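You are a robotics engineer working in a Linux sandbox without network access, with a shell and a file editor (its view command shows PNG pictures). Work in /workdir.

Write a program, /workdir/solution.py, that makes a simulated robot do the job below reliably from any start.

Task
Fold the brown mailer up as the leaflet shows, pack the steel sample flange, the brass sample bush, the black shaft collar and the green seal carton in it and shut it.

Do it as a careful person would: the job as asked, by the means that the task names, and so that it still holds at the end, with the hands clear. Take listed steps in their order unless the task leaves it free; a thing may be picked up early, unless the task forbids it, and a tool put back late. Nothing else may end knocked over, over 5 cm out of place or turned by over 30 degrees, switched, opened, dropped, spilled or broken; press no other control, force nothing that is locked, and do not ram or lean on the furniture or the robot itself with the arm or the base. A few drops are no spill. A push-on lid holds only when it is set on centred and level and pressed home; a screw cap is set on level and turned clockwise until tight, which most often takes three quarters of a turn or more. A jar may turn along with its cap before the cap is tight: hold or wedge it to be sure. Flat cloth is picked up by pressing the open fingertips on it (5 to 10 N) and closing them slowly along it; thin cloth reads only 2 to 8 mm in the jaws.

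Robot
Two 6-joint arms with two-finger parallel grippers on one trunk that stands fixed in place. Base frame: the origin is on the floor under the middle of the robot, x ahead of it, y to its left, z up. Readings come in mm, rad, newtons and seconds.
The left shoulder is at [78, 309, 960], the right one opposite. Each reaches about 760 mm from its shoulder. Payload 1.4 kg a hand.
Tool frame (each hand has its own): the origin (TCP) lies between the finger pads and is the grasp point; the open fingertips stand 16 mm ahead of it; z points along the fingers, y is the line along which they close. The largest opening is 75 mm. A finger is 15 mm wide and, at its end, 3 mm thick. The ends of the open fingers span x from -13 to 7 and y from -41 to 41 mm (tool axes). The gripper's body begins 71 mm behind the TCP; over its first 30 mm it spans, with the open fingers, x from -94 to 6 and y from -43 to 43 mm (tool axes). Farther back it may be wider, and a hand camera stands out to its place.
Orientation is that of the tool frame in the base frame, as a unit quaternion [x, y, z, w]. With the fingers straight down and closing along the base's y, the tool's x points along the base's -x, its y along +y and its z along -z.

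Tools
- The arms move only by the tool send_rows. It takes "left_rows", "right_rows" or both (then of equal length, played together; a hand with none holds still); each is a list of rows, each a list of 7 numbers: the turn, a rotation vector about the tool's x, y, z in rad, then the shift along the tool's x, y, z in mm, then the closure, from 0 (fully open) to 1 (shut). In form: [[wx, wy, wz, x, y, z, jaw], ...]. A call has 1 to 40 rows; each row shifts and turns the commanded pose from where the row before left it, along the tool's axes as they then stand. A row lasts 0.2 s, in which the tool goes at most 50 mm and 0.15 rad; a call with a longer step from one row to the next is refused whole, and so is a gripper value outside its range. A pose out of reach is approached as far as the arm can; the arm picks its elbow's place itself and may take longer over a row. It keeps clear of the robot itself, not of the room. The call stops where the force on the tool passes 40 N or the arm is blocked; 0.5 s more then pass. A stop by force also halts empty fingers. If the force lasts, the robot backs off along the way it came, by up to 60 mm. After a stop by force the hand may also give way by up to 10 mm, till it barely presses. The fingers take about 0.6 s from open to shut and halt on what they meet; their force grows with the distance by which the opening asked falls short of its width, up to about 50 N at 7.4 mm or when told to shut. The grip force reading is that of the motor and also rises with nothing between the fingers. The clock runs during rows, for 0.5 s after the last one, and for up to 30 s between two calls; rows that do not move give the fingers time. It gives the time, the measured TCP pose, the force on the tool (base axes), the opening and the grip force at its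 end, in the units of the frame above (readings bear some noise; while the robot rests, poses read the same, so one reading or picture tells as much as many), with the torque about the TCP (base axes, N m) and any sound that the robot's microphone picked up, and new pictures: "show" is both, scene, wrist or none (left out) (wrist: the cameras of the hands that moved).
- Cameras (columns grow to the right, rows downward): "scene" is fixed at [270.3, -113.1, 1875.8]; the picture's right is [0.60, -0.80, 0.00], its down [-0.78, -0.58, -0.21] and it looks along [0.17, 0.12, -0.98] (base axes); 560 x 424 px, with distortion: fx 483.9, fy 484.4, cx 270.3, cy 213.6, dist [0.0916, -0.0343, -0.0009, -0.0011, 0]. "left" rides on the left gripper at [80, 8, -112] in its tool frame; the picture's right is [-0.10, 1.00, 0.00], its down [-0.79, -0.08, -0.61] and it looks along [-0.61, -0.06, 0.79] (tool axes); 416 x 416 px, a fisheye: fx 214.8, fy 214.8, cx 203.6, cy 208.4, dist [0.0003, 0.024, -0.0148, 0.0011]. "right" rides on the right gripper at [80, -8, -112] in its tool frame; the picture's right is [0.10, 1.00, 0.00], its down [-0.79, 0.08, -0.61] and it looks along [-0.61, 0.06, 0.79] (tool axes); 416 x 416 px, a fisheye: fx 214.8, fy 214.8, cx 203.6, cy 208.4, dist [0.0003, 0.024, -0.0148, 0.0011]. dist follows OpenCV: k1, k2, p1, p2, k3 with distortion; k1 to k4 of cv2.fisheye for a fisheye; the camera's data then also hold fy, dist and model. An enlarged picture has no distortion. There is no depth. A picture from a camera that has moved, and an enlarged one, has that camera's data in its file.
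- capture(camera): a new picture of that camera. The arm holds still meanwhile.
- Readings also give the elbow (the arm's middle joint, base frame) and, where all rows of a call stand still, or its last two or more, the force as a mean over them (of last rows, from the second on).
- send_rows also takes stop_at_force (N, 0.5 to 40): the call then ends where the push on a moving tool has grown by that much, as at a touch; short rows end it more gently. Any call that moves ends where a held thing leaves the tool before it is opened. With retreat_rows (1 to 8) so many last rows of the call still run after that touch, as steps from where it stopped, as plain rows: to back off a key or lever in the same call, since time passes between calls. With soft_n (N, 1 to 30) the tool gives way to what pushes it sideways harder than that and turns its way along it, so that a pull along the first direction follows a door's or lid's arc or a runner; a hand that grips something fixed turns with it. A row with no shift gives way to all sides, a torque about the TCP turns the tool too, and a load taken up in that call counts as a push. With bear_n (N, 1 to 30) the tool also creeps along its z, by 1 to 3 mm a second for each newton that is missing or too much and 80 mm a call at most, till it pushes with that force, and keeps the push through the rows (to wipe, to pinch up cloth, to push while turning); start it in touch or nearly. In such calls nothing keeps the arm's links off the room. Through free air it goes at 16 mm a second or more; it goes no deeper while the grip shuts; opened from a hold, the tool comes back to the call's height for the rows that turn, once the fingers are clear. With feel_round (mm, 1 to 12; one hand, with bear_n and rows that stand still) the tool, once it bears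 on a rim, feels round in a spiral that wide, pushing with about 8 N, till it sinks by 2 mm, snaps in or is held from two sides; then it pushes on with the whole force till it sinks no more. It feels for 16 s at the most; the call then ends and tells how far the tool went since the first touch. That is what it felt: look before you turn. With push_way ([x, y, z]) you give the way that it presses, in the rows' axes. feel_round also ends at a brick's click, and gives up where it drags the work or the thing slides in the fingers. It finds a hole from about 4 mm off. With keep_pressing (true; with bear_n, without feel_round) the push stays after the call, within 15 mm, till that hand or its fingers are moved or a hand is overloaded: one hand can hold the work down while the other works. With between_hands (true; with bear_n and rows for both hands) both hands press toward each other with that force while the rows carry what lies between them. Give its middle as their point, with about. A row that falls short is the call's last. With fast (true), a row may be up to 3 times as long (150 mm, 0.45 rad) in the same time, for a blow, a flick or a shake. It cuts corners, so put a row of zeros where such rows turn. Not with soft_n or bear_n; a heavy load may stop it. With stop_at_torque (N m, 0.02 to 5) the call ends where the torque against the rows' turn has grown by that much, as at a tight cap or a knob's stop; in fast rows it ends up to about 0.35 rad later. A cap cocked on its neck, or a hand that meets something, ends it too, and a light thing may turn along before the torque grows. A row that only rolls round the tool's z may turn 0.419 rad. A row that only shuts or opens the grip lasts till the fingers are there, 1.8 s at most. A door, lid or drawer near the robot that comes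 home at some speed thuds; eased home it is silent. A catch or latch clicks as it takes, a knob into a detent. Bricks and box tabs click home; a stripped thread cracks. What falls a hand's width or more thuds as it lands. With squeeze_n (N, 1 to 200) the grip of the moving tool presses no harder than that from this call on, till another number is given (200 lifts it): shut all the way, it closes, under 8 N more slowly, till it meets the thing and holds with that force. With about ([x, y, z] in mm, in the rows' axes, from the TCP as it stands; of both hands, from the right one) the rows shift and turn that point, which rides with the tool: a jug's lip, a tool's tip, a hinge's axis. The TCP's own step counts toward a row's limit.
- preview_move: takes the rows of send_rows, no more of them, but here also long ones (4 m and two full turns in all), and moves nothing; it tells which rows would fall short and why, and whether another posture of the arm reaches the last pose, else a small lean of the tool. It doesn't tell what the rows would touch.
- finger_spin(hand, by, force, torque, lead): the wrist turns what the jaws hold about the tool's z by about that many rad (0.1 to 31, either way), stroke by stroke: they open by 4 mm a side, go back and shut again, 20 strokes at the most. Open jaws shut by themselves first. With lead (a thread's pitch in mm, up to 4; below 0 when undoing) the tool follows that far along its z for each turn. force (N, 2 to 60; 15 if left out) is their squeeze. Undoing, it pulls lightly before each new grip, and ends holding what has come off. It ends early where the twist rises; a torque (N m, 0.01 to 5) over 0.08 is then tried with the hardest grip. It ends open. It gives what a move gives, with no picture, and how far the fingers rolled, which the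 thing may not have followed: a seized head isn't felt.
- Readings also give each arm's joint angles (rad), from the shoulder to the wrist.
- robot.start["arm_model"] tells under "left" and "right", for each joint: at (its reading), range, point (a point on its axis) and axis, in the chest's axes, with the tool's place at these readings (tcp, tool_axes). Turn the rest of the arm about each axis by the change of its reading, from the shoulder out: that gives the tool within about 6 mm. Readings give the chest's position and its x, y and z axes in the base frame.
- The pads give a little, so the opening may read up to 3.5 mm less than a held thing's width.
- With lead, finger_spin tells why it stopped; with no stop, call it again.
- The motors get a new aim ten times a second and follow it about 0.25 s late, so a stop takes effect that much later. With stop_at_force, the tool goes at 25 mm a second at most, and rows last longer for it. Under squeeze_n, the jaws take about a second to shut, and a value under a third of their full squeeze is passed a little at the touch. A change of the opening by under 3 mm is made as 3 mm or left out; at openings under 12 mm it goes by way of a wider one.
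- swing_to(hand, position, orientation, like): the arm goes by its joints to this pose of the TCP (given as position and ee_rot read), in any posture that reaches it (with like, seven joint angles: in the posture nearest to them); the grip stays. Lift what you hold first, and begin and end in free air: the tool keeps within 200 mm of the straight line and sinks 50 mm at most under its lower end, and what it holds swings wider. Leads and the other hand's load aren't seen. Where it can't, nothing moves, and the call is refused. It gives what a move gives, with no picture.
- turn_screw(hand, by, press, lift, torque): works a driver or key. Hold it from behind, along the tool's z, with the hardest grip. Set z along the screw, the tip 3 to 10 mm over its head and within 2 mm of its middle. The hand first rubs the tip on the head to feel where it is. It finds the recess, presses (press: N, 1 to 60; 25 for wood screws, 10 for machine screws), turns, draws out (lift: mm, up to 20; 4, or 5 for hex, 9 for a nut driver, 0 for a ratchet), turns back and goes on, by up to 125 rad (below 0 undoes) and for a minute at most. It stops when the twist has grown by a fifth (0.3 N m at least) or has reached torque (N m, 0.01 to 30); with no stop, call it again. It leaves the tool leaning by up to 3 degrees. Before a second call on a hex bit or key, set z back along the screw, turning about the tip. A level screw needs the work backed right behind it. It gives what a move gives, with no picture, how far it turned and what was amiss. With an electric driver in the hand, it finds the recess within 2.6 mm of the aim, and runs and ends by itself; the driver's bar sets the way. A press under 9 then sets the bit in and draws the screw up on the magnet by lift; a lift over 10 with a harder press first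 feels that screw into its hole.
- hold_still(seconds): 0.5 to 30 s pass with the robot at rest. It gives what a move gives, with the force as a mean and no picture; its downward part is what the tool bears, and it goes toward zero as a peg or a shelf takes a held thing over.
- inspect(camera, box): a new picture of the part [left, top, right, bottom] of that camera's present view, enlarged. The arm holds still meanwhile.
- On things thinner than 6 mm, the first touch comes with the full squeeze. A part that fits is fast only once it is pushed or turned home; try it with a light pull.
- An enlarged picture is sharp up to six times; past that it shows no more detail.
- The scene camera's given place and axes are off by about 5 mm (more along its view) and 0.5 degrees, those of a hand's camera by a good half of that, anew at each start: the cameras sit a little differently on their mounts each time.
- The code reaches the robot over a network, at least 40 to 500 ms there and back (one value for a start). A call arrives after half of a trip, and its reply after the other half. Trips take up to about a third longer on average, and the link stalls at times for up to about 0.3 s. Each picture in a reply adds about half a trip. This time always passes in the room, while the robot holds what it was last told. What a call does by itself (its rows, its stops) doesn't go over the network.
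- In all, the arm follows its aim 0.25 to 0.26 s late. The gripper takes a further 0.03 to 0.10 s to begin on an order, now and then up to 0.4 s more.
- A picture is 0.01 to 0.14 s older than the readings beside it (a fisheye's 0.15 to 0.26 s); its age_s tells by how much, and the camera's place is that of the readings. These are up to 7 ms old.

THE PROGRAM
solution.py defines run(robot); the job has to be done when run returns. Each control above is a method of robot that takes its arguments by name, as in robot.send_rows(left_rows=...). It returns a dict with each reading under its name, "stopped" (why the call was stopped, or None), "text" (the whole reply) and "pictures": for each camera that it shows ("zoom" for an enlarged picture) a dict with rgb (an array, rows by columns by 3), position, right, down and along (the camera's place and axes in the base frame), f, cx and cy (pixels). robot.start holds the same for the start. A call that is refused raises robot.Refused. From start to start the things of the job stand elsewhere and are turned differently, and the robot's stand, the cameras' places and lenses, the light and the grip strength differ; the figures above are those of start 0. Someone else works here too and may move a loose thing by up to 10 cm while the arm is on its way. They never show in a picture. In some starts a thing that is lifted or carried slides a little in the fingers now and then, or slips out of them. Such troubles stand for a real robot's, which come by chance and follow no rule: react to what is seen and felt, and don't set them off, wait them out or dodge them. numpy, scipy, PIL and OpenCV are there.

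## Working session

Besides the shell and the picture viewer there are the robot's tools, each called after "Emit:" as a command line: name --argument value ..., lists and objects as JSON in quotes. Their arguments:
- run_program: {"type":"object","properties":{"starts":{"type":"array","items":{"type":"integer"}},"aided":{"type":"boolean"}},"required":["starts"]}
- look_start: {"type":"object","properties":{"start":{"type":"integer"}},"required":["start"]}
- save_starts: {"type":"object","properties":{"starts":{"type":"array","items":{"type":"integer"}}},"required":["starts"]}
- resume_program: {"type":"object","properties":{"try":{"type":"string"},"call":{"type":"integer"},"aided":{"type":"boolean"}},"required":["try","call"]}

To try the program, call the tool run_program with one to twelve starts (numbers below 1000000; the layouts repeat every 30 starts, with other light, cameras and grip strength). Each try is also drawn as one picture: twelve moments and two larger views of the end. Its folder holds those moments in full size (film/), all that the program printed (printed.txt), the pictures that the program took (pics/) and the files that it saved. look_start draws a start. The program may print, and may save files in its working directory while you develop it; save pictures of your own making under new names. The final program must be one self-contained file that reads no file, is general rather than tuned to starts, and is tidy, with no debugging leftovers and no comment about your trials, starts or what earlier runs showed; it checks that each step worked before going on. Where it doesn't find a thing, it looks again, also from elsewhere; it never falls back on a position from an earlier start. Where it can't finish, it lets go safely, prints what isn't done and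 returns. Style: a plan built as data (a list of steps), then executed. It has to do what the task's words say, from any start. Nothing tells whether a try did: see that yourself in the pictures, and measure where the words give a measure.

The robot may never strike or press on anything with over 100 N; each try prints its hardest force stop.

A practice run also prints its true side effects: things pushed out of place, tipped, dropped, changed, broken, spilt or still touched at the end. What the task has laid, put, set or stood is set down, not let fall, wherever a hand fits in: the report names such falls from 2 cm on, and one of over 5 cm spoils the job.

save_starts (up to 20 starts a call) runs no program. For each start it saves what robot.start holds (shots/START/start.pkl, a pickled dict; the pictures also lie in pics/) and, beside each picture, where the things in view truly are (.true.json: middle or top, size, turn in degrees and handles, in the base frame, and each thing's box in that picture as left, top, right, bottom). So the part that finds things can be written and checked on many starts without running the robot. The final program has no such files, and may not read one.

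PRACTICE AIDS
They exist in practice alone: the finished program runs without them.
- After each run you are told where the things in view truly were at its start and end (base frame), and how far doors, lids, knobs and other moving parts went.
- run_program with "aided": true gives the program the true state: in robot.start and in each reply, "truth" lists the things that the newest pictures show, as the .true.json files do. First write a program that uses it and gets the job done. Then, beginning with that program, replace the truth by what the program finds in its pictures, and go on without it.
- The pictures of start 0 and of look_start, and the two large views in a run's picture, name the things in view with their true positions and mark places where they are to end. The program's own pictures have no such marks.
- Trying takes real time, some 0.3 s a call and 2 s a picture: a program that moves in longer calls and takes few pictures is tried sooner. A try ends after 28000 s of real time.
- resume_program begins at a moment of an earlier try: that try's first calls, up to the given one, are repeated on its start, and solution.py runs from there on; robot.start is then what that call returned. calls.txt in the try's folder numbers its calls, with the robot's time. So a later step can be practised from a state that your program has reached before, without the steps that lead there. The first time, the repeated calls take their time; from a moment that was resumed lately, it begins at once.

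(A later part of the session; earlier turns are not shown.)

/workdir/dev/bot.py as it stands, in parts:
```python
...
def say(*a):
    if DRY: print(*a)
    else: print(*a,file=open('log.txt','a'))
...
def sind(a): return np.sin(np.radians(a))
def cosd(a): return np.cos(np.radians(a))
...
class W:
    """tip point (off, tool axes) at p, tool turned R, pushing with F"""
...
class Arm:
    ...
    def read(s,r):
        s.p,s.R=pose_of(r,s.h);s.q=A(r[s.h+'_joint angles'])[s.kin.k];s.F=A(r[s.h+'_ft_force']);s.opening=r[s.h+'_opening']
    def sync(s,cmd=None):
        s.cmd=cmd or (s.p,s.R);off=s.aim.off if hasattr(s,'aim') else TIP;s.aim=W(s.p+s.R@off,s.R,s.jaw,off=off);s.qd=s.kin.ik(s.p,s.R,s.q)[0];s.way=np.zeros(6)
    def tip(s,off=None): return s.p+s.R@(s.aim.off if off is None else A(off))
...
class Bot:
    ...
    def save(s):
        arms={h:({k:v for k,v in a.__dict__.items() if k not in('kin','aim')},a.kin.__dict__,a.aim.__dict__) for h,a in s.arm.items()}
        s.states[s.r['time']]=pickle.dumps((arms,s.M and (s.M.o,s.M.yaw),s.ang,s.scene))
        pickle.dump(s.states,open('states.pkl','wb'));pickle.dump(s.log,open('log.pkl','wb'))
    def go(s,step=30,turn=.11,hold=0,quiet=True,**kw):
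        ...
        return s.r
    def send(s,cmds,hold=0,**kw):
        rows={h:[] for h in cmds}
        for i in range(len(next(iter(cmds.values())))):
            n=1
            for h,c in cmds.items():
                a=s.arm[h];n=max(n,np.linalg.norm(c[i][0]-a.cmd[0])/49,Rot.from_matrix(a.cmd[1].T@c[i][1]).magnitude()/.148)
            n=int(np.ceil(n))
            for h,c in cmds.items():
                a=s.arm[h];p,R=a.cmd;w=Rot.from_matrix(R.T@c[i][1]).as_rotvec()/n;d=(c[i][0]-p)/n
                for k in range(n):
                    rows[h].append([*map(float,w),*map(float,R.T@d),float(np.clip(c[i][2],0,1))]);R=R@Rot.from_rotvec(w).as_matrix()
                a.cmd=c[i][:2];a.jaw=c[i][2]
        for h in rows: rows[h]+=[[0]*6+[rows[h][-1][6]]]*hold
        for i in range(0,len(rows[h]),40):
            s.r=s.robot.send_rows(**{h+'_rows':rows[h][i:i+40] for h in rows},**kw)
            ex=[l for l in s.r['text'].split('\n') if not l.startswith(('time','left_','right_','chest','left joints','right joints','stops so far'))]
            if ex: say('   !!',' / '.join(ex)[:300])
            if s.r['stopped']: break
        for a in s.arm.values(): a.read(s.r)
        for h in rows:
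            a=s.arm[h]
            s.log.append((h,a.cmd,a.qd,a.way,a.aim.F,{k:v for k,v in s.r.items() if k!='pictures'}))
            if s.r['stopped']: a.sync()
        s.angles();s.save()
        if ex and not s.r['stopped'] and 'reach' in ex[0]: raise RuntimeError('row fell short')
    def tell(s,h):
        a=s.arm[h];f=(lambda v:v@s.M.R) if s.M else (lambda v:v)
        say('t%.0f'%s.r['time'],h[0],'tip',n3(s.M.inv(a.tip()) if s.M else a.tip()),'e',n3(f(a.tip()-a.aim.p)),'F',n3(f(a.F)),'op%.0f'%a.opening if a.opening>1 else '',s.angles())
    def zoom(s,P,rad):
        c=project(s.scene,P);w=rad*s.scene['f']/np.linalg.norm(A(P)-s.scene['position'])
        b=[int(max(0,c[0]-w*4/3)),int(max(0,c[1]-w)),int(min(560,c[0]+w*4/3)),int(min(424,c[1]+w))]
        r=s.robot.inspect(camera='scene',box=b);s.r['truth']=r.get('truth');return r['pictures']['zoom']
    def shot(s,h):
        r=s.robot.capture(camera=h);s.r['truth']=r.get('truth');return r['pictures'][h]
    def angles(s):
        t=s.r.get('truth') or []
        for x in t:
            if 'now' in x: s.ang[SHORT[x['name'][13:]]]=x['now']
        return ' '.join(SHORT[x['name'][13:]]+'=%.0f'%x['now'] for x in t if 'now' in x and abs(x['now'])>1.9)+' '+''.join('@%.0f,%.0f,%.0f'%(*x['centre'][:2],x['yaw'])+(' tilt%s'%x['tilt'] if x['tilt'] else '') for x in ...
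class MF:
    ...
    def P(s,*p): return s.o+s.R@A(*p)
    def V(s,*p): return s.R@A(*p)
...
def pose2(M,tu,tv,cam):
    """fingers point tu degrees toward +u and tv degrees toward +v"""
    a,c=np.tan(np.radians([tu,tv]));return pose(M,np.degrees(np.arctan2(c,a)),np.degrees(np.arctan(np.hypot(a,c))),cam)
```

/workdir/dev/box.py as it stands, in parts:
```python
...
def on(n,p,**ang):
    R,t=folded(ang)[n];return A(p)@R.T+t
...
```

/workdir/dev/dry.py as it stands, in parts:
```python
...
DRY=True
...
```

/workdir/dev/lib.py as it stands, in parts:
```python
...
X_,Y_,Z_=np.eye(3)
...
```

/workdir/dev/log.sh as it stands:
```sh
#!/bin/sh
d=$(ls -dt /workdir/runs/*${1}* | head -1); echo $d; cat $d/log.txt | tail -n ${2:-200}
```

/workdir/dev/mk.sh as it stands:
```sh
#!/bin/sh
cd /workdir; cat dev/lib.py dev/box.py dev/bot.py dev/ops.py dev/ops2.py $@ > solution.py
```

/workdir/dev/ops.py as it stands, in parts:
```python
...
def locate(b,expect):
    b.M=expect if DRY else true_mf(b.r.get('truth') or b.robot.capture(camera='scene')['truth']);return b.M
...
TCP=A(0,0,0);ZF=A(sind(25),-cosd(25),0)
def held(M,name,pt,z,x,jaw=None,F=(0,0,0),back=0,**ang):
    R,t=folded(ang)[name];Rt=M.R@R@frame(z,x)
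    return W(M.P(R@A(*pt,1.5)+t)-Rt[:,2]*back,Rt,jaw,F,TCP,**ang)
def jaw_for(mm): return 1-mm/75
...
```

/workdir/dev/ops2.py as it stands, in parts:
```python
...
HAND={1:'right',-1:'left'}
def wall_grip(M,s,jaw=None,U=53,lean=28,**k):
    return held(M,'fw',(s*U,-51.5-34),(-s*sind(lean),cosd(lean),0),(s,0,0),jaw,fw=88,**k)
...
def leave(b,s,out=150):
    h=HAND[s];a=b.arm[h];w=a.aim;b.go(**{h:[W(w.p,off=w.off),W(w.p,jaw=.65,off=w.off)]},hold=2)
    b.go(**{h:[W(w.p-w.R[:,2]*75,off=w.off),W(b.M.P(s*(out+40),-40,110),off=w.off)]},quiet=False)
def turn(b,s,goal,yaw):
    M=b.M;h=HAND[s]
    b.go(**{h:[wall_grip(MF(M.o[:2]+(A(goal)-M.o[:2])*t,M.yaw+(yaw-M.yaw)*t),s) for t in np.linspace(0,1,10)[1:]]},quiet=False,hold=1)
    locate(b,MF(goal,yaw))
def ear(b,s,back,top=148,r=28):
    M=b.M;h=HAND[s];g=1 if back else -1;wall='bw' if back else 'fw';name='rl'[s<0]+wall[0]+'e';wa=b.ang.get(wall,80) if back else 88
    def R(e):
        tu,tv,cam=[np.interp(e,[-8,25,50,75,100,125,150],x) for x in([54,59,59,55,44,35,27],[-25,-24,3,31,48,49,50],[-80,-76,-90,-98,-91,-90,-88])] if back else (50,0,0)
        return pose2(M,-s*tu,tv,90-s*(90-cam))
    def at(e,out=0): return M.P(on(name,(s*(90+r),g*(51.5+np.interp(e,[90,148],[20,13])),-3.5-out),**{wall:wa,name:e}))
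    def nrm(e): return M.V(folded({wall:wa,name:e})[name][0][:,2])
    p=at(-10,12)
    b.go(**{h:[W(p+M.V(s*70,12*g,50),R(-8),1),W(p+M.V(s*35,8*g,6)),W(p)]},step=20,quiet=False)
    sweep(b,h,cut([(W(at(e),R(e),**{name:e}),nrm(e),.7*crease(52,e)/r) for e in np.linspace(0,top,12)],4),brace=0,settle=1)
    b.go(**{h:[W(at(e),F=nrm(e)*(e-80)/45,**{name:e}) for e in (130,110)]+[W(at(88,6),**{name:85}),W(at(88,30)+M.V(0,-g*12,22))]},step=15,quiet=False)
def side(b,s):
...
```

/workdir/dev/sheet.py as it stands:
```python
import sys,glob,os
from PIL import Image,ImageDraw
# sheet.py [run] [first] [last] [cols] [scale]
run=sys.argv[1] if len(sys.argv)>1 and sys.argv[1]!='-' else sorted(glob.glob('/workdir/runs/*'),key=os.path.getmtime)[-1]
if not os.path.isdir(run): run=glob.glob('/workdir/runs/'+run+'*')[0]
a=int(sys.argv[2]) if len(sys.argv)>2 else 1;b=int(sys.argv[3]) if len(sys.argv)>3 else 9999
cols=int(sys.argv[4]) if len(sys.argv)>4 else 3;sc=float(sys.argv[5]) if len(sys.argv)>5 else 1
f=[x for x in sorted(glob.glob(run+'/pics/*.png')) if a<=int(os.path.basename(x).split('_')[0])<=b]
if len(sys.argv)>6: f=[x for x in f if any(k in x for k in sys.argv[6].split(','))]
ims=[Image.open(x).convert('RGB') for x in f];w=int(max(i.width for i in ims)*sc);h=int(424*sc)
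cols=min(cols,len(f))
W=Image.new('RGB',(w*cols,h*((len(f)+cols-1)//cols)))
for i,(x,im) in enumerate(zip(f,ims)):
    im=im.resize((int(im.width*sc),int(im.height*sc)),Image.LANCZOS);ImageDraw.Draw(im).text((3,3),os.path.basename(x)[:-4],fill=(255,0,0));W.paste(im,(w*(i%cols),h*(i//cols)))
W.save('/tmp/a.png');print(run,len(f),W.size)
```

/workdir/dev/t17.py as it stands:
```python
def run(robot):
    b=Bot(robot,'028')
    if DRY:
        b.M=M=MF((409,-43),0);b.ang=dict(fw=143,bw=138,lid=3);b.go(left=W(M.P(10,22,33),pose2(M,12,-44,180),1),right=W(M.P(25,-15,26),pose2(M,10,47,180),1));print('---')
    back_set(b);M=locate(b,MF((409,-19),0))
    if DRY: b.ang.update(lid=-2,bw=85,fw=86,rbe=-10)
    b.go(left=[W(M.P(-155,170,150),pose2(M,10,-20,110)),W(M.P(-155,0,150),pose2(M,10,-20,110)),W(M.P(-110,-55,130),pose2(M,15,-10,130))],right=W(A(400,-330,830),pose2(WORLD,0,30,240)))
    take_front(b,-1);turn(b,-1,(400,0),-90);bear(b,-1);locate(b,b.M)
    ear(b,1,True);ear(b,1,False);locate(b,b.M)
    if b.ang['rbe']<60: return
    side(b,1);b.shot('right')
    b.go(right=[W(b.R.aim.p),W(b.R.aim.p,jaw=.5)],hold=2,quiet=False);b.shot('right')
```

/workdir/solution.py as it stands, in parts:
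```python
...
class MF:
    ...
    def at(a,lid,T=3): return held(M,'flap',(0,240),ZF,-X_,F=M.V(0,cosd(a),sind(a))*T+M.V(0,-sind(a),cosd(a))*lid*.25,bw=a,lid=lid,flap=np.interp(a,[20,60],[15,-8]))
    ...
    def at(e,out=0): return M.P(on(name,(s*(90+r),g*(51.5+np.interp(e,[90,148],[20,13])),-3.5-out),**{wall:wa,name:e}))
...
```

```bash
cd /workdir; python3 - <<'E'
s=open('dev/ops2.py').read()
s=s.replace("[54,59,59,55,44,35,27],[-25,-24,3,31,48,49,50],[-80,-76,-90,-98,-91,-90,-88]","[50,59,59,55,44,35,27],[-16,-19,1,31,48,49,50],[-82,-76,-90,-98,-91,-90,-88]")
s=s.replace("[W(p+M.V(s*70,12*g,50),R(-8),1),W(p+M.V(s*35,8*g,6)),W(p)]","[W(p+M.V(s*55,4*g,35),R(-8),1),W(p+M.V(s*30,4*g,5)),W(p)]")
open('dev/ops2.py','w').write(s)
s=open('dev/t17.py').read()
s=s.replace("turn(b,-1,(400,0),-90)","turn(b,-1,(398 if DRY else 383,0),-90)")
open('dev/t17.py','w').write(s)
E
python3 dev/dry.py dev/t17.py | sed -n '11,$p';  sh dev/mk.sh dev/t17.py
```

```text
  l guard 356 hands 99 table 31 minx 268 joint 0.94 l.fw:-1 
  r guard 248 hands 99 table 19 minx 356 joint 0.24 l.fw:-1 
  r guard 254 hands 99 table 16 minx 351 joint 0.50 l.fw:-1 r.rbe:-1 
  r guard 178 hands 97 table 17 minx 271 joint 0.52 l.fw:-1 r.rbe:5 r.rw:3 
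  r guard 100 hands 54 table 13 minx 268 joint 0.57 l.fw:-1 r.rbe:5 
  r guard 114 hands 60 table 16 minx 245 joint 0.45 l.fw:-1 r.rbe:5 
  r guard 176 hands 99 table 25 minx 237 joint 0.37 l.fw:-1 
  r guard 184 hands 99 table 25 minx 287 joint 0.64 l.fw:-1 r.rfe:-1 
  r guard 160 hands 81 table 26 minx 322 joint 0.70 l.fw:-1 r.rfe:-1 
  r guard 142 hands 56 table 19 minx 299 joint 0.72 l.fw:-1 r.fw:3 r.rfe:-1 
  r guard 146 hands 64 table 22 minx 323 joint 0.68 l.fw:-1 r.rfe:0 
  l+r guard 230 hands 99 table 32 minx 273 joint 0.21 l.fw:-1 l.lfe:4 
  r guard 287 hands 99 table 16 minx 346 joint 0.23 l.fw:-1 l.lfe:4 
  l guard 255 hands 99 table 31 minx 266 joint 0.89 l.fw:-1 l.lfe:7 
  r guard 204 hands 99 table 28 minx 346 joint 0.47 l.fw:-1 r.ri:-1 
  r guard 124 hands 55 table 80 minx 344 joint 0.69 l.fw:-1 
  r guard 143 hands 68 table 67 minx 343 joint 0.30 l.fw:-1 r.ri:-1 
  r guard 234 hands 99 table 63 minx 252 joint 0.45 l.fw:-1 
  r guard 188 hands 99 table 68 minx 256 joint 0.77 l.fw:-1 r.ri:-1 
  r guard 123 hands 51 table 69 minx 255 joint 0.83 l.fw:-1 r.ri:5 
  r guard 93 hands 36 table 53 minx 247 joint 0.89 l.fw:-1 r.ro:7 
  r guard 64 hands 31 table 39 minx 244 joint 0.96 l.fw:-1 r.rfe:-1 r.ro:-1 r.rt:-1 r.ri:6 
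  r guard 49 hands 31 table 30 minx 246 joint 1.03 l.fw:-1 r.rfe:-1 r.rbe:6 r.ro:-1 r.rt:-1 r.ri:2 
  r guard 58 hands 36 table 27 minx 246 joint 1.03 l.fw:-1 r.rfe:-0 r.rbe:5 r.ro:1 r.rt:1 r.ri:2 
  r guard 61 hands 37 table 27 minx 240 joint 1.03 l.fw:-1 r.rfe:-1 r.rbe:5 r.ro:-1 r.rt:-1 r.ri:-1 
  r guard 62 hands 38 table 27 minx 245 joint 1.03 l.fw:-1 r.rfe:-1 r.rbe:5 r.ro:-1 r.rt:-1 r.ri:-1 
```

Emit:
resume_program --try "028_start14" --call 37 --aided true

```text
start 14: the program ran to its end; ended at 197 s after 37 calls; force stops 0; side effects: sample box front is still touched; sample box right inner is still touched; picture: runs/033_start14/film.png
truly, at the start (base frame, mm): brown mailer middle [414.0, -15.0, 721.0], turned -84.0 degrees; steel sample flange middle [363.0, 288.0, 729.0], turned -167.0 degrees; brown mailer inside top [418.0, -15.0, 723.0], turned -84.0 degrees; brass sample bush middle [500.0, 265.0, 730.0], turned 93.0 degrees; black shaft collar middle [505.0, -233.0, 729.0], turned 64.0 degrees; green seal carton middle [566.0, -346.0, 729.0], turned -19.0 degrees; brown mailer left front ear middle [324.0, 89.0, 721.0], turned to -0.0 degrees (shut 90.0, open 0.0); brown mailer left outer wall middle [402.0, 107.0, 721.0], turned to -0.0 degrees (shut 90.0, open 0.0); brown mailer left wall top middle [398.0, 139.0, 721.0], turned to -0.0 degrees (shut 90.0, open 0.0); brown mailer left inner wall middle [395.0, 170.0, 721.0], turned to -0.0 degrees (shut 90.0, open 0.0); brown mailer front wall middle [334.0, -23.0, 721.0], turned to 0.0 degrees (shut 90.0, open 0.0); brown mailer left back ear middle [481.0, 105.0, 721.0], turned to 0.0 degrees (shut 90.0, open 0.0); brown mailer back wall middle [494.0, -7.0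, 721.0], turned to -0.0 degrees (shut 90.0, open 0.0); brown mailer right front ear middle [347.0, -135.0, 721.0], turned to -0.0 degrees (shut 90.0, open 0.0); brown mailer left lid wing middle [563.0, 104.0, 721.0], turned to 0.0 degrees (shut 90.0, open 0.0); brown mailer right outer wall middle [427.0, -137.0, 721.0], turned to -0.0 degrees (shut 90.0, open 0.0)
truly, at the end (base frame, mm): brown mailer middle [402.0, -5.0, 722.0], turned -89.0 degrees; steel sample flange middle [363.0, 288.0, 729.0], turned -167.0 degrees; brown mailer inside top [406.0, -4.0, 723.0], turned -89.0 degrees; brass sample bush middle [500.0, 265.0, 730.0], turned 93.0 degrees; black shaft collar middle [519.0, -245.0, 729.0], turned 49.0 degrees; green seal carton middle [566.0, -346.0, 729.0], turned -19.0 degrees; brown mailer right front ear middle [373.0, -95.0, 751.0], turned to 89.2 degrees (shut 90.0, open 0.0); brown mailer right inner wall middle [404.0, -78.0, 762.0], turned to 103.9 degrees (shut 90.0, open 0.0); brown mailer right wall top middle [404.0, -97.0, 782.0], turned to 41.1 degrees (shut 90.0, open 0.0); brown mailer right outer wall middle [404.0, -99.0, 751.0], turned to 88.4 degrees (shut 90.0, open 0.0); brown mailer front wall middle [348.0, -6.0, 750.0], turned to 85.1 degrees (shut 90.0, open 0.0); brown mailer left front ear middle [346.0, 107.0, 749.0], turned to -0.8 degrees (shut 90.0, open 0.0); brown mailer right back ear middle [445.0, -94.0, 755.0], turned to 88.7 degrees (shut 90.0, open 0.0); brown mailer left outer wall middle [399.0, 118.0, 722.0], turned to 0.7 degrees (shut 90.0, open 0.0); brown mailer back wall middle [465.0, -3.0, 749.0], turned to 68.1 degrees (shut 90.0, open 0.0); brown mailer right lid wing middle [497.0, -106.0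, 822.0], turned to 0.5 degrees (shut 90.0, open 0.0)
truly, parts that move: brown mailer left front ear turns from 90 (shut) to 0 (open) degrees: -0 at the start, -14 to -0 on the way, -0.8 at the end; brown mailer left outer wall turns from 90 (shut) to 0 (open) degrees: -0 at the start, -0 to 3 on the way, 0.7 at the end; brown mailer left wall top turns from 90 (shut) to 0 (open) degrees: -0 at the start, -0.1 to 3.4 on the way, 1.2 at the end; brown mailer left inner wall turns from 90 (shut) to 0 (open) degrees: -0 at the start, -0 to 0.2 on the way, 0.2 at the end; brown mailer front wall turns from 90 (shut) to 0 (open) degrees: 0 at the start, 0 to 143 on the way, 85.1 at the end; brown mailer left back ear turns from 90 (shut) to 0 (open) degrees: 0 at the start, -22.2 to 0 on the way, -9.6 at the end; brown mailer back wall turns from 90 (shut) to 0 (open) degrees: -0 at the start, -0 to 145.8 on the way, 68.1 at the end; brown mailer right front ear turns from 90 (shut) to 0 (open) degrees: -0 at the start, -14 to 162.9 on the way, 89.2 at the end
```

```bash
cd /workdir; sh dev/log.sh | grep -v lag
```

```text
/workdir/runs/033_start14
t82 l tip 10,20,28 e -0,4,0 F -0,7,15  bw=141 fw=143 lid=-11 rfe=-14 rbe=-9 lbe=-9 @410,-43,-2
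t113 l tip 10,20,28 e -0,4,0 F -0,7,15  bw=146 fw=143 lid=-17 rfe=-14 rbe=-22 lbe=-22 @410,-44,-2
t118 l tip 14,202,91 e 4,2,1 F -2,0,-1  fw=143 bw=86 rfe=-14 lfe=-14 rbe=-10 @410,-44,-2
t122 r tip 24,-171,79 e -1,-1,-1 F -0,1,-1  bw=84 fw=85 rbe=-10 lbe=-10 @408,-19,-1
t133 l tip -48,-53,40 e 5,-0,4 F -1,2,0 op2 fw=89 bw=83 lbe=-10 @409,-27,-2
t138 l tip -68,64,41 e 11,-6,6 F -3,1,3 op2 fw=84 bw=83 lbe=-10 @397,-10,-90 tilt1
t140 l tip -58,-56,37 e -1,0,2 F -5,-3,18 op2 fw=86 bw=83 lbe=-10 @397,-10,-90
t143 r tip 115,71,15 e 0,-5,-4 F 1,4,-1  rbe=-10 fw=86 bw=83 @397,-11,-90
t146 r tip 115,41,22 e 1,2,-2 F 1,5,-2  rbe=38 fw=86 bw=88 @397,-11,-90 tilt1
t148 r tip 89,24,27 e -3,-2,3 F 2,1,0  rbe=96 fw=86 bw=85 @397,-11,-90
t150 r tip 64,41,23 e -5,7,7 F 1,-3,3  rbe=145 fw=86 bw=70 @397,-11,-90
t152 r tip 125,15,47 e -1,-1,0 F -0,1,-2  fw=86 rbe=74 @397,-11,-90
t156 r tip 113,-74,19 e -1,-0,-2 F 0,-1,2  fw=86 rbe=74 bw=70 @397,-11,-90
t158 r tip 112,-45,22 e -2,-7,-0 F -1,-5,1  rfe=30 fw=86 rbe=74 bw=70 @397,-11,-90
t160 r tip 90,-22,23 e -2,2,1 F 2,-2,2  rfe=97 fw=86 rbe=74 bw=70 @397,-11,-90
t161 r tip 69,-40,14 e 0,-7,-1 F 2,0,2  rfe=163 fw=86 rbe=74 bw=70 @397,-11,-90
t164 r tip 125,-13,47 e -1,0,2 F -0,-0,-1  fw=86 rfe=84 rbe=74 @397,-11,-90
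t165 l tip -62,-54,46 e 1,2,6 F 1,1,3 op2 fw=85 lo=3 lt=3 bw=70 lbe=-10 rfe=84 @397,-11,-90 tilt6
t167 r tip 200,8,13 e 8,8,1 F 3,1,-1  ri=2 fw=85 rt=2 lo=3 ro=4 lt=3 bw=70 lbe=-10 rfe=84 @402,-1,-89 tilt5
t169 l tip -64,-54,38 e -7,2,3 F -6,-1,17 op2 ri=10 fw=86 rt=10 ro=11 bw=70 rfe=84 rbe=74 @400,-3,-89
t172 r tip 132,-1,93 e -0,-1,0 F 0,3,-1  ri=8 fw=86 rt=9 ro=58 rfe=84 rbe=75 @400,-3,-89
t174 r tip 56,-1,75 e 2,-1,-1 F 3,-0,5  ri=13 rt=52 fw=86 ro=90 rfe=91 rbe=95 bw=70 @401,-3,-89
t177 r tip 229,1,70 e -1,1,-0 F -1,-1,0  fw=86 rt=24 bw=70 lbe=-10 rfe=84 ro=45 @401,-4,-89
t181 r tip 165,-12,77 e 0,-2,-1 F 1,-1,1 op75 fw=86 rt=24 ro=45 bw=70 rfe=84 lbe=-10 @401,-4,-89
t183 r tip 114,-12,101 e -1,-0,2 F 1,-0,-1 op74 fw=86 rt=26 ro=64 rfe=85 rbe=78 @401,-4,-89
t185 r tip 54,-12,86 e -1,0,2 F 2,-2,1 op74 rt=45 ri=9 fw=85 rfe=89 ro=90 rbe=92 @401,-4,-89
t186 r tip 52,-11,56 e 3,1,0 F 1,-1,2 op50 rt=67 ri=34 rfe=89 ro=88 fw=85 rbe=94 @401,-4,-89
t188 r tip 63,-9,35 e 1,3,4 F -1,-2,3 op30 rfe=89 rt=57 ri=87 ro=88 fw=85 rbe=89 bw=69 @401,-4,-89
   !! stopped in row 4 (right hand): the held thing left the tool; the commanded pose is now the measured one
t190 r tip 78,-9,33 e 0,0,0 F 0,1,-0 op24 rfe=89 ri=102 rt=52 ro=89 fw=85 rbe=89 bw=69 @401,-4,-89
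t192 r tip 83,-7,31 e -5,5,15 F 0,-2,14 op15 rfe=90 ri=116 rt=50 ro=90 fw=85 rbe=89 bw=69 @401,-4,-89
t194 r tip 84,-8,30 e -5,4,14 F -0,-2,12 op10 rfe=90 ri=124 rt=51 ro=90 fw=85 rbe=90 bw=69 @401,-4,-89
t196 r tip 79,-5,30 e -10,7,14 F -2,0,2 op37 rfe=89 ri=104 rt=41 ro=88 fw=85 rbe=89 bw=68 @402,-5,-89
```

```bash
cd /workdir
tail -3 runs/033_start14/calls.txt
cat >> dev/ops2.py <<'E'
def wing_grip(M,s,bw,lid=0,jaw=None,**k):
    return held(M,'lid',(s*113,166),(-s*sind(55),-cosd(55),0),(s,0,0),jaw,bw=bw,lid=lid,**k)
def prop(b,s):
    M=b.M;h=HAND[s];bw=b.ang.get('bw',70)
    b.go(**{h:[wing_grip(M,s,bw,0,.1,back=70),wing_grip(M,s,bw,0,.1)]},quiet=False,step=20)
    b.go(**{h:wing_grip(M,s,bw,0,1)},hold=2,quiet=False)
    b.go(**{h:[wing_grip(M,s,a,l,1,F=M.V(0,-f,0)) for a,l,f in((80,-3,1),(93,-8,3))]},hold=2,quiet=False)
E
cat > dev/t18.py <<'E'
def run(robot):
    b=Bot(robot,'033');a=b.R
    if DRY:
        b.M=M=MF((402,-5),-89);b.ang=dict(fw=85,bw=68,lid=0,rfe=90,rbe=90,ro=90,rt=50,ri=110);b.go(left=wall_grip(M,-1,1,F=-Z_*14),right=W(M.P(79,-5,30),pose2(M,0,22,270),.5));print('---')
    M=locate(b,b.M)
    p=M.P(89.8,-10,30);g=lambda w,**k:b.go(right=w,quiet=False,hold=3,step=6,**k)
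    g(W(p+M.V(-3,0,0),jaw=jaw_for(16),F=-Z_*3))
    leave(b,-1);prop(b,-1);b.shot('right');b.zoom(M.P(0,30,30),200)
    g(W(p,jaw=jaw_for(13),F=-Z_*10))
    g(W(p,jaw=jaw_for(9),F=-Z_*10))
    g(W(p,jaw=jaw_for(9),F=-Z_*20))
    b.shot('right')
    g([W(p),W(p,jaw=.5)]);b.shot('right')
E
python3 dev/dry.py dev/t18.py;  sh dev/mk.sh dev/t18.py
```

```text
72 194.1 s capture
73 196.2 s send_rows
74 196.5 s capture
  l+r guard 60 hands 28 table 31 minx 172 joint 0.15 l.fw:-1 r.rfe:6 r.ro:3 r.rt:3 r.ri:1   <<<<
---
  r guard 69 hands 31 table 41 minx 251 joint 1.06 l.fw:-1 r.rfe:3 r.ro:-0 r.rt:-0 r.ri:-1 
  l guard 51 hands 35 table 31 minx 273 joint 0.96 l.fw:-1 r.rfe:3 r.ro:-0 r.rt:-0 r.ri:-1 
  l guard 64 hands 46 table 53 minx 292 joint 0.80 r.rfe:3 r.ro:-0 r.rt:-0 r.ri:-1 
   UNREACHABLE left [508.4 167.2 864.9] 31 [2.63, 0.86, 0.56, 0.0, 0.56, 0.59]
  l guard 196 hands 99 table 83 minx 331 joint 0.00 r.rfe:3 r.ro:-0 r.rt:-0 r.ri:-1   <<<<
  l guard 206 hands 99 table 83 minx 457 joint 0.33 l.lw:-1 r.rfe:3 r.ro:-0 r.rt:-0 r.ri:-1 
  l guard 176 hands 99 table 87 minx 390 joint 0.52 l.lw:-1 r.lid:3 r.rfe:3 r.ro:-0 r.rt:-0 r.ri:-1 r.rw:3 
  r guard 180 hands 99 table 41 minx 238 joint 1.05 l.lw:-1 r.lid:3 r.rfe:4 r.ro:1 r.rt:1 r.ri:-1 r.rw:3 
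  r guard 185 hands 99 table 41 minx 238 joint 1.05 l.lw:-1 r.lid:3 r.rfe:2 r.ro:-1 r.rt:-1 r.ri:-1 r.rw:3 
  r guard 189 hands 99 table 41 minx 218 joint 1.05 l.lw:-1 r.lid:3 r.rfe:2 r.ro:-1 r.rt:-1 r.ri:-1 r.rw:3 
  r guard 177 hands 99 table 41 minx 226 joint 1.05 l.lw:-1 r.lid:3 r.rfe:2 r.ro:-1 r.rt:-1 r.ri:-1 r.rw:3 
```

```bash
cd /workdir; python3 - <<'E'
s=open('dev/ops2.py').read()
i=s.index("def wing_grip(");j=s.index("def prop(")
s=s[:i]+'''def wing_grip(M,s,bw,lid=0,jaw=None,F=(0,0,0),back=0):
    R=pose2(M,-s*50,-7,90-90*s)
    return W(M.P(on('lid',(s*113,166,1.5),bw=bw,lid=lid))-R[:,2]*back,R,jaw,F,TCP,bw=bw,lid=lid)
'''+s[j:]
s=s.replace("wing_grip(M,s,bw,0,.1,back=70)","wing_grip(M,s,bw,0,.1,back=60)")
open('dev/ops2.py','w').write(s)
E
python3 dev/dry.py dev/t18.py | sed -n 5,10p;  sh dev/mk.sh dev/t18.py
```

```text
  l guard 64 hands 46 table 53 minx 292 joint 0.80 r.rfe:3 r.ro:-0 r.rt:-0 r.ri:-1 
  l guard 184 hands 99 table 98 minx 328 joint 0.48 r.rfe:3 r.ro:-0 r.rt:-0 r.ri:-1 
  l guard 184 hands 99 table 100 minx 446 joint 0.67 l.lw:-1 r.rfe:3 r.ro:-0 r.rt:-0 r.ri:-1 
  l guard 166 hands 99 table 106 minx 391 joint 0.67 l.lw:-1 r.lid:3 r.rfe:3 r.ro:-0 r.rt:-0 r.ri:-1 r.rw:3 
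  r guard 171 hands 99 table 41 minx 238 joint 1.05 l.lw:-1 r.lid:3 r.rfe:4 r.ro:1 r.rt:1 r.ri:-1 r.rw:3 
  r guard 176 hands 99 table 41 minx 238 joint 1.05 l.lw:-1 r.lid:3 r.rfe:2 r.ro:-1 r.rt:-1 r.ri:-1 r.rw:3 
```

Emit:
resume_program --try "033_start14" --call 74 --aided true

```text
start 14: the program ran to its end; ended at 220 s after 14 calls; force stops 0; side effects: sample box right inner is still touched; picture: runs/034_start14/film.png
truly, at the start (base frame, mm): brown mailer middle [414.0, -15.0, 721.0], turned -84.0 degrees; steel sample flange middle [363.0, 288.0, 729.0], turned -167.0 degrees; brown mailer inside top [418.0, -15.0, 723.0], turned -84.0 degrees; brass sample bush middle [500.0, 265.0, 730.0], turned 93.0 degrees; black shaft collar middle [505.0, -233.0, 729.0], turned 64.0 degrees; green seal carton middle [566.0, -346.0, 729.0], turned -19.0 degrees; brown mailer left front ear middle [324.0, 89.0, 721.0], turned to -0.0 degrees (shut 90.0, open 0.0); brown mailer left outer wall middle [402.0, 107.0, 721.0], turned to -0.0 degrees (shut 90.0, open 0.0); brown mailer left wall top middle [398.0, 139.0, 721.0], turned to -0.0 degrees (shut 90.0, open 0.0); brown mailer left inner wall middle [395.0, 170.0, 721.0], turned to -0.0 degrees (shut 90.0, open 0.0); brown mailer front wall middle [334.0, -23.0, 721.0], turned to 0.0 degrees (shut 90.0, open 0.0); brown mailer left back ear middle [481.0, 105.0, 721.0], turned to 0.0 degrees (shut 90.0, open 0.0); brown mailer back wall middle [494.0, -7.0, 721.0], turned to -0.0 degrees (shut 90.0, open 0.0); brown mailer right front ear middle [347.0, -135.0, 721.0], turned to -0.0 degrees (shut 90.0, open 0.0); brown mailer left lid wing middle [563.0, 104.0, 721.0], turned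 to 0.0 degrees (shut 90.0, open 0.0); brown mailer right outer wall middle [427.0, -137.0, 721.0], turned to -0.0 degrees (shut 90.0, open 0.0)
truly, at the end (base frame, mm): brown mailer middle [405.0, -11.0, 721.0], turned -91.0 degrees; steel sample flange middle [363.0, 288.0, 729.0], turned -167.0 degrees; brown mailer inside top [409.0, -11.0, 723.0], turned -91.0 degrees; brass sample bush middle [500.0, 265.0, 730.0], turned 93.0 degrees; black shaft collar middle [519.0, -245.0, 729.0], turned 49.0 degrees; green seal carton middle [566.0, -346.0, 729.0], turned -19.0 degrees; brown mailer right front ear middle [373.0, -101.0, 751.0], turned to 89.2 degrees (shut 90.0, open 0.0); brown mailer right inner wall middle [404.0, -85.0, 762.0], turned to 104.7 degrees (shut 90.0, open 0.0); brown mailer right wall top middle [404.0, -104.0, 782.0], turned to 39.8 degrees (shut 90.0, open 0.0); brown mailer right outer wall middle [404.0, -105.0, 751.0], turned to 88.2 degrees (shut 90.0, open 0.0); brown mailer right back ear middle [446.0, -102.0, 756.0], turned to 88.6 degrees (shut 90.0, open 0.0); brown mailer left lid wing middle [503.0, 90.0, 820.0], turned to 0.4 degrees (shut 90.0, open 0.0); brown mailer front wall middle [352.0, -10.0, 750.0], turned to 86.1 degrees (shut 90.0, open 0.0); brown mailer back wall middle [469.0, -12.0, 748.0], turned to 66.1 degrees (shut 90.0, open 0.0); brown mailer right lid wing middle [500.0, -116.0, 820.0], turned to 0.5 degrees (shut 90.0, open 0.0); brown mailer lid middle [501.0, -13.0, 820.0], turned to -0.9 degrees (shut 90.0, open 0.0)
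truly, parts that move: brown mailer left front ear turns from 90 (shut) to 0 (open) degrees: -0 at the start, -14 to -0 on the way, -0.8 at the end; brown mailer left outer wall turns from 90 (shut) to 0 (open) degrees: -0 at the start, -0 to 3 on the way, 0.3 at the end; brown mailer left wall top turns from 90 (shut) to 0 (open) degrees: -0 at the start, -0.1 to 3.4 on the way, 1.2 at the end; brown mailer left inner wall turns from 90 (shut) to 0 (open) degrees: -0 at the start, -0 to 0.2 on the way, 0.2 at the end; brown mailer front wall turns from 90 (shut) to 0 (open) degrees: 0 at the start, 0 to 143 on the way, 86.1 at the end; brown mailer left back ear turns from 90 (shut) to 0 (open) degrees: 0 at the start, -22.2 to 0 on the way, -9.6 at the end; brown mailer back wall turns from 90 (shut) to 0 (open) degrees: -0 at the start, -0 to 145.8 on the way, 66.1 at the end; brown mailer right front ear turns from 90 (shut) to 0 (open) degrees: -0 at the start, -14 to 162.9 on the way, 89.2 at the end
```

```bash
cd /workdir; sh dev/log.sh | grep -v lag; python3 dev/sheet.py - 103 999 4 .75 right,zoom
```

```text
/workdir/runs/034_start14
t199 r tip 88,-14,31 e 1,-4,1 F 1,-2,1 op17 rfe=90 ri=120 rt=43 ro=90 fw=85 rbe=90 bw=68 @401,-6,-89
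t204 l tip -175,-16,137 e 15,24,27 F 1,-1,-2 op26 rfe=90 ri=120 rt=42 ro=90 rbe=90 fw=87 bw=68 @406,-6,-91 tilt1
t207 l tip -97,117,161 e 16,22,53 F -0,2,0 op68 rfe=90 ri=120 rt=42 ro=90 rbe=90 fw=87 bw=67 @406,-6,-91 tilt1
t209 l tip -97,117,158 e 16,21,51 F -0,-0,-0  rfe=90 ri=120 rt=42 ro=90 rbe=90 fw=87 bw=67 @406,-6,-91
t210 l tip -100,57,154 e 13,4,39 F -0,2,0  rfe=90 ri=120 rt=42 ro=90 rbe=90 fw=87 bw=67 @406,-6,-91
t213 r tip 90,-14,29 e 0,-4,-1 F -2,0,9 op15 rfe=90 ri=122 rt=45 ro=90 rbe=90 fw=87 bw=67 @404,-6,-91
t215 r tip 92,-15,29 e 2,-5,-1 F -0,2,5 op10 rfe=90 ri=124 rt=51 ro=90 rbe=90 fw=87 bw=67 @405,-6,-92
t217 r tip 92,-17,28 e 2,-7,-2 F -0,1,16 op10 rfe=90 ri=123 ro=90 rt=52 rbe=90 fw=87 bw=66 @405,-6,-92
t220 r tip 90,-12,30 e -0,-2,0 F 0,-0,0 op38 rfe=89 ri=105 rt=40 ro=88 rbe=89 fw=86 bw=66 @405,-11,-91
/workdir/runs/034_start14 4 (1680, 318)
```

View /tmp/a.png

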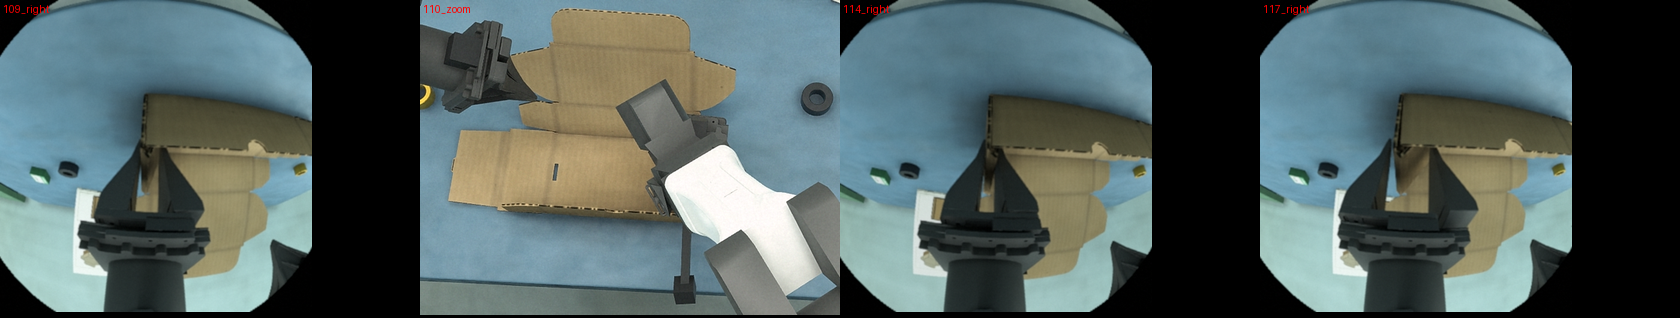

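```bash
cd /workdir
python3 - <<'E'
s=open('dev/bot.py').read()
i=s.index("    def send(s,cmds");j=s.index("    def tell(")
s=s[:i]+'''    def send(s,cmds,hold=0,carry=False,**kw):
        plan={h:[c[:3] for c in cs]+[cs[-1][:3]]*hold for h,cs in cmds.items()}
        for attempt in range(4):
            rows={h:[] for h in plan};index=[];at={h:s.arm[h].cmd for h in plan};was={h:(*a.cmd,a.jaw) for h,a in s.arm.items()}
            for i in range(len(next(iter(plan.values())))):
                n=max(1,*(int(np.ceil(max(np.linalg.norm(c[i][0]-at[h][0])/49,Rot.from_matrix(at[h][1].T@c[i][1]).magnitude()/.148))) for h,c in plan.items()))
                index+=[i]*n
                for h,c in plan.items():
                    p,R=at[h];w=Rot.from_matrix(R.T@c[i][1]).as_rotvec()/n;d=(c[i][0]-p)/n;at[h]=c[i][:2]
                    for k in range(n):
                        rows[h].append([*map(float,w.round(7)),*map(float,(R.T@d).round(5)),float(np.clip(c[i][2],0,1))]);R=R@Rot.from_rotvec(w).as_matrix()
            for i in range(0,len(index),40):
                s.r=s.robot.send_rows(**{h+'_rows':rows[h][i:i+40] for h in rows},**kw)
                ex=[l for l in s.r['text'].split('\\n') if not l.startswith(('time','left_','right_','chest','left joints','right joints','stops so far'))]
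                if ex: say('   !!',' / '.join(ex)[:300])
                if s.r['stopped']: break
            for a in s.arm.values(): a.read(s.r)
            for h,c in plan.items(): s.arm[h].cmd=at[h];s.arm[h].jaw=c[-1][2]
            if not s.r['stopped']: break
            for a in s.arm.values(): a.cmd=(a.p,a.R)
            if carry or 'left the tool' not in s.r['stopped']:
                for a in s.arm.values(): a.sync()
                break
            import re
            m=re.search(r'row (\\d+)',s.r['text']);k=index[min(len(index)-1,i+int(m.group(1))-1)] if m else 0;n=len(next(iter(plan.values())))-k
            plan={h:plan[h][k:] if h in plan else [was[h]]*n for h in s.arm}
        for h in cmds:
            a=s.arm[h];s.log.append((h,a.cmd,a.qd,a.way,a.aim.F,{k:v for k,v in s.r.items() if k!='pictures'}))
        s.angles();s.save()
        if ex and not s.r['stopped'] and 'reach' in ex[0]: raise RuntimeError('row fell short')
'''+s[j:]
open('dev/bot.py','w').write(s)
s=open('dev/t18.py').read()
s=s.replace("    M=locate(b,b.M)\n","    M=locate(b,b.M);b.L.cmd=(b.L.p,b.L.R)\n")
open('dev/t18.py','w').write(s)
E
python3 - <<'E'
import pickle
L=pickle.load(open('/workdir/runs/033_start14/log.pkl','rb'))
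print([x[5]['stopped'] for x in L if x[5]['stopped']])
E
sh dev/mk.sh dev/t18.py; python3 -m py_compile solution.py
```

```text
['stopped in row 4 (right hand): the held thing left the tool; the commanded pose is now the measured one']
```

Emit:
resume_program --try "033_start14" --call 74 --aided true

```text
start 14: the program ran to its end; ended at 220 s after 14 calls; force stops 0; side effects: sample box left dust is still touched; sample box right side is still touched; sample box right inner is still touched; picture: runs/035_start14/film.png
truly, at the start (base frame, mm): brown mailer middle [414.0, -15.0, 721.0], turned -84.0 degrees; steel sample flange middle [363.0, 288.0, 729.0], turned -167.0 degrees; brown mailer inside top [418.0, -15.0, 723.0], turned -84.0 degrees; brass sample bush middle [500.0, 265.0, 730.0], turned 93.0 degrees; black shaft collar middle [505.0, -233.0, 729.0], turned 64.0 degrees; green seal carton middle [566.0, -346.0, 729.0], turned -19.0 degrees; brown mailer left front ear middle [324.0, 89.0, 721.0], turned to -0.0 degrees (shut 90.0, open 0.0); brown mailer left outer wall middle [402.0, 107.0, 721.0], turned to -0.0 degrees (shut 90.0, open 0.0); brown mailer left wall top middle [398.0, 139.0, 721.0], turned to -0.0 degrees (shut 90.0, open 0.0); brown mailer left inner wall middle [395.0, 170.0, 721.0], turned to -0.0 degrees (shut 90.0, open 0.0); brown mailer front wall middle [334.0, -23.0, 721.0], turned to 0.0 degrees (shut 90.0, open 0.0); brown mailer left back ear middle [481.0, 105.0, 721.0], turned to 0.0 degrees (shut 90.0, open 0.0); brown mailer back wall middle [494.0, -7.0, 721.0], turned to -0.0 degrees (shut 90.0, open 0.0); brown mailer right front ear middle [347.0, -135.0, 721.0], turned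 to -0.0 degrees (shut 90.0, open 0.0); brown mailer left lid wing middle [563.0, 104.0, 721.0], turned to 0.0 degrees (shut 90.0, open 0.0); brown mailer right outer wall middle [427.0, -137.0, 721.0], turned to -0.0 degrees (shut 90.0, open 0.0)
truly, at the end (base frame, mm): brown mailer middle [392.0, -11.0, 723.0], turned -84.0 degrees; steel sample flange middle [363.0, 288.0, 729.0], turned -167.0 degrees; brown mailer inside top [396.0, -10.0, 724.0], turned -84.0 degrees; brass sample bush middle [500.0, 265.0, 730.0], turned 93.0 degrees; black shaft collar middle [519.0, -245.0, 729.0], turned 49.0 degrees; green seal carton middle [566.0, -346.0, 729.0], turned -19.0 degrees; brown mailer left lid wing middle [445.0, 97.0, 831.0], turned to -6.8 degrees (shut 90.0, open 0.0); brown mailer right inner wall middle [400.0, -85.0, 764.0], turned to 101.7 degrees (shut 90.0, open 0.0); brown mailer right front ear middle [370.0, -104.0, 751.0], turned to 89.0 degrees (shut 90.0, open 0.0); brown mailer right wall top middle [402.0, -105.0, 782.0], turned to 40.8 degrees (shut 90.0, open 0.0); brown mailer right outer wall middle [402.0, -105.0, 751.0], turned to 87.0 degrees (shut 90.0, open 0.0); brown mailer right back ear middle [434.0, -97.0, 752.0], turned to 88.9 degrees (shut 90.0, open 0.0); brown mailer left back ear middle [438.0, 107.0, 751.0], turned to -9.6 degrees (shut 90.0, open 0.0); brown mailer front wall middle [339.0, -17.0, 751.0], turned to 85.4 degrees (shut 90.0, open 0.0); brown mailer right lid wing middle [464.0, -108.0, 829.0], turned to 0.5 degrees (shut 90.0, open 0.0); brown mailer back wall middle [447.0, -5.0, 752.0], turned to 83.3 degrees (shut 90.0, open 0.0)
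truly, parts that move: brown mailer left front ear turns from 90 (shut) to 0 (open) degrees: -0 at the start, -0.8 to -0 on the way, -0.8 at the end; brown mailer left outer wall turns from 90 (shut) to 0 (open) degrees: -0 at the start, -0 to 0.7 on the way, 0.5 at the end; brown mailer left wall top turns from 90 (shut) to 0 (open) degrees: -0 at the start, -0 to 1.2 on the way, 1.1 at the end; brown mailer left inner wall turns from 90 (shut) to 0 (open) degrees: -0 at the start, -0 to 0.2 on the way, 0.2 at the end; brown mailer front wall turns from 90 (shut) to 0 (open) degrees: 0 at the start, 0 to 85.6 on the way, 85.4 at the end; brown mailer left back ear turns from 90 (shut) to 0 (open) degrees: 0 at the start, -9.6 to 0 on the way, -9.6 at the end; brown mailer back wall turns from 90 (shut) to 0 (open) degrees: -0 at the start, -0 to 83.3 on the way, 83.3 at the end; brown mailer right front ear turns from 90 (shut) to 0 (open) degrees: -0 at the start, -0 to 90 on the way, 89 at the end
```

```bash
cd /workdir; sh dev/log.sh | grep -v lag; python3 dev/sheet.py - 103 999 4 .75 right,zoom
```

```text
/workdir/runs/035_start14
t199 r tip 88,-14,31 e 1,-4,1 F 3,-2,-1 op17 rfe=90 ri=120 rt=43 ro=90 fw=85 rbe=90 bw=68 @401,-6,-89
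t204 l tip -190,-42,110 e -0,-2,0 F 1,-1,-1 op26 rfe=90 ri=120 rt=42 ro=90 rbe=90 fw=86 bw=68 @402,-7,-90
t206 l tip -114,93,107 e -1,-2,-1 F -1,-1,2 op68 rfe=90 ri=121 rt=42 ro=90 rbe=90 lbe=-10 fw=86 bw=67 @402,-7,-90
t208 l tip -112,87,106 e 1,-8,-2 F 0,0,3 op2 rfe=90 ri=121 rt=42 ro=90 rbe=90 lbe=-10 fw=86 lid=19 @406,-7,-91
t210 l tip -120,58,113 e -7,5,-3 F -3,5,1 op2 lw=-4 rfe=90 ri=121 rt=43 ro=90 rbe=90 lbe=-10 fw=86 lid=19 @395,-3,-85 tilt3
t212 r tip 90,-17,30 e 0,-7,-0 F -1,-1,10 op15 lw=-5 rfe=90 ri=123 ro=90 rt=46 rbe=90 lbe=-10 fw=86 lid=20 @394,-4,-85 tilt3
t214 r tip 91,-17,29 e 1,-7,-1 F 0,-0,10 op11 lw=-4 rfe=90 ri=123 ro=90 rt=51 rbe=90 lbe=-10 fw=86 lid=20 @394,-4,-85 tilt3
t216 r tip 92,-19,28 e 2,-9,-2 F -0,1,17 op11 lw=-5 rfe=90 ri=123 ro=90 rt=52 rbe=90 lbe=-10 fw=86 lid=20 @393,-4,-85 tilt2
t219 r tip 89,-14,31 e -1,-4,1 F 1,0,-1 op37 lw=-7 ri=102 rfe=89 rt=41 ro=87 rbe=89 lbe=-10 fw=85 bw=83 @392,-11,-84 tilt1
/workdir/runs/035_start14 4 (1680, 318)
```

```bash
cd /workdir
tail -1 runs/035_start14/calls.txt
cat > dev/t19.py <<'E'
def run(robot):
    b=Bot(robot,'035');a=b.R
    M=locate(b,b.M);w=b.L.aim
    b.go(left=W(b.L.tip()+M.V(0,-6,0),F=M.V(0,-3,-8),off=TCP),hold=2,quiet=False);b.zoom(M.P(0,30,30),200);b.tell('left');M=locate(b,b.M)
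    p=M.P(89.8,-12,30);g=lambda w,**k:b.go(right=w,quiet=False,hold=3,step=6,**k)
    g(W(p+M.V(-6,0,0),jaw=jaw_for(24),F=-Z_*3))
    g(W(p+M.V(-3,0,0),jaw=jaw_for(16),F=-Z_*6))
    g(W(p,jaw=jaw_for(12),F=-Z_*10))
    g(W(p,jaw=jaw_for(8),F=-Z_*15))
    b.shot('right');b.zoom(M.P(0,30,30),200);b.tell('left')
    g([W(p),W(p,jaw=.5)]);b.shot('right')
E
sh dev/mk.sh dev/t19.py
```

```text
88 219.6 s capture
```

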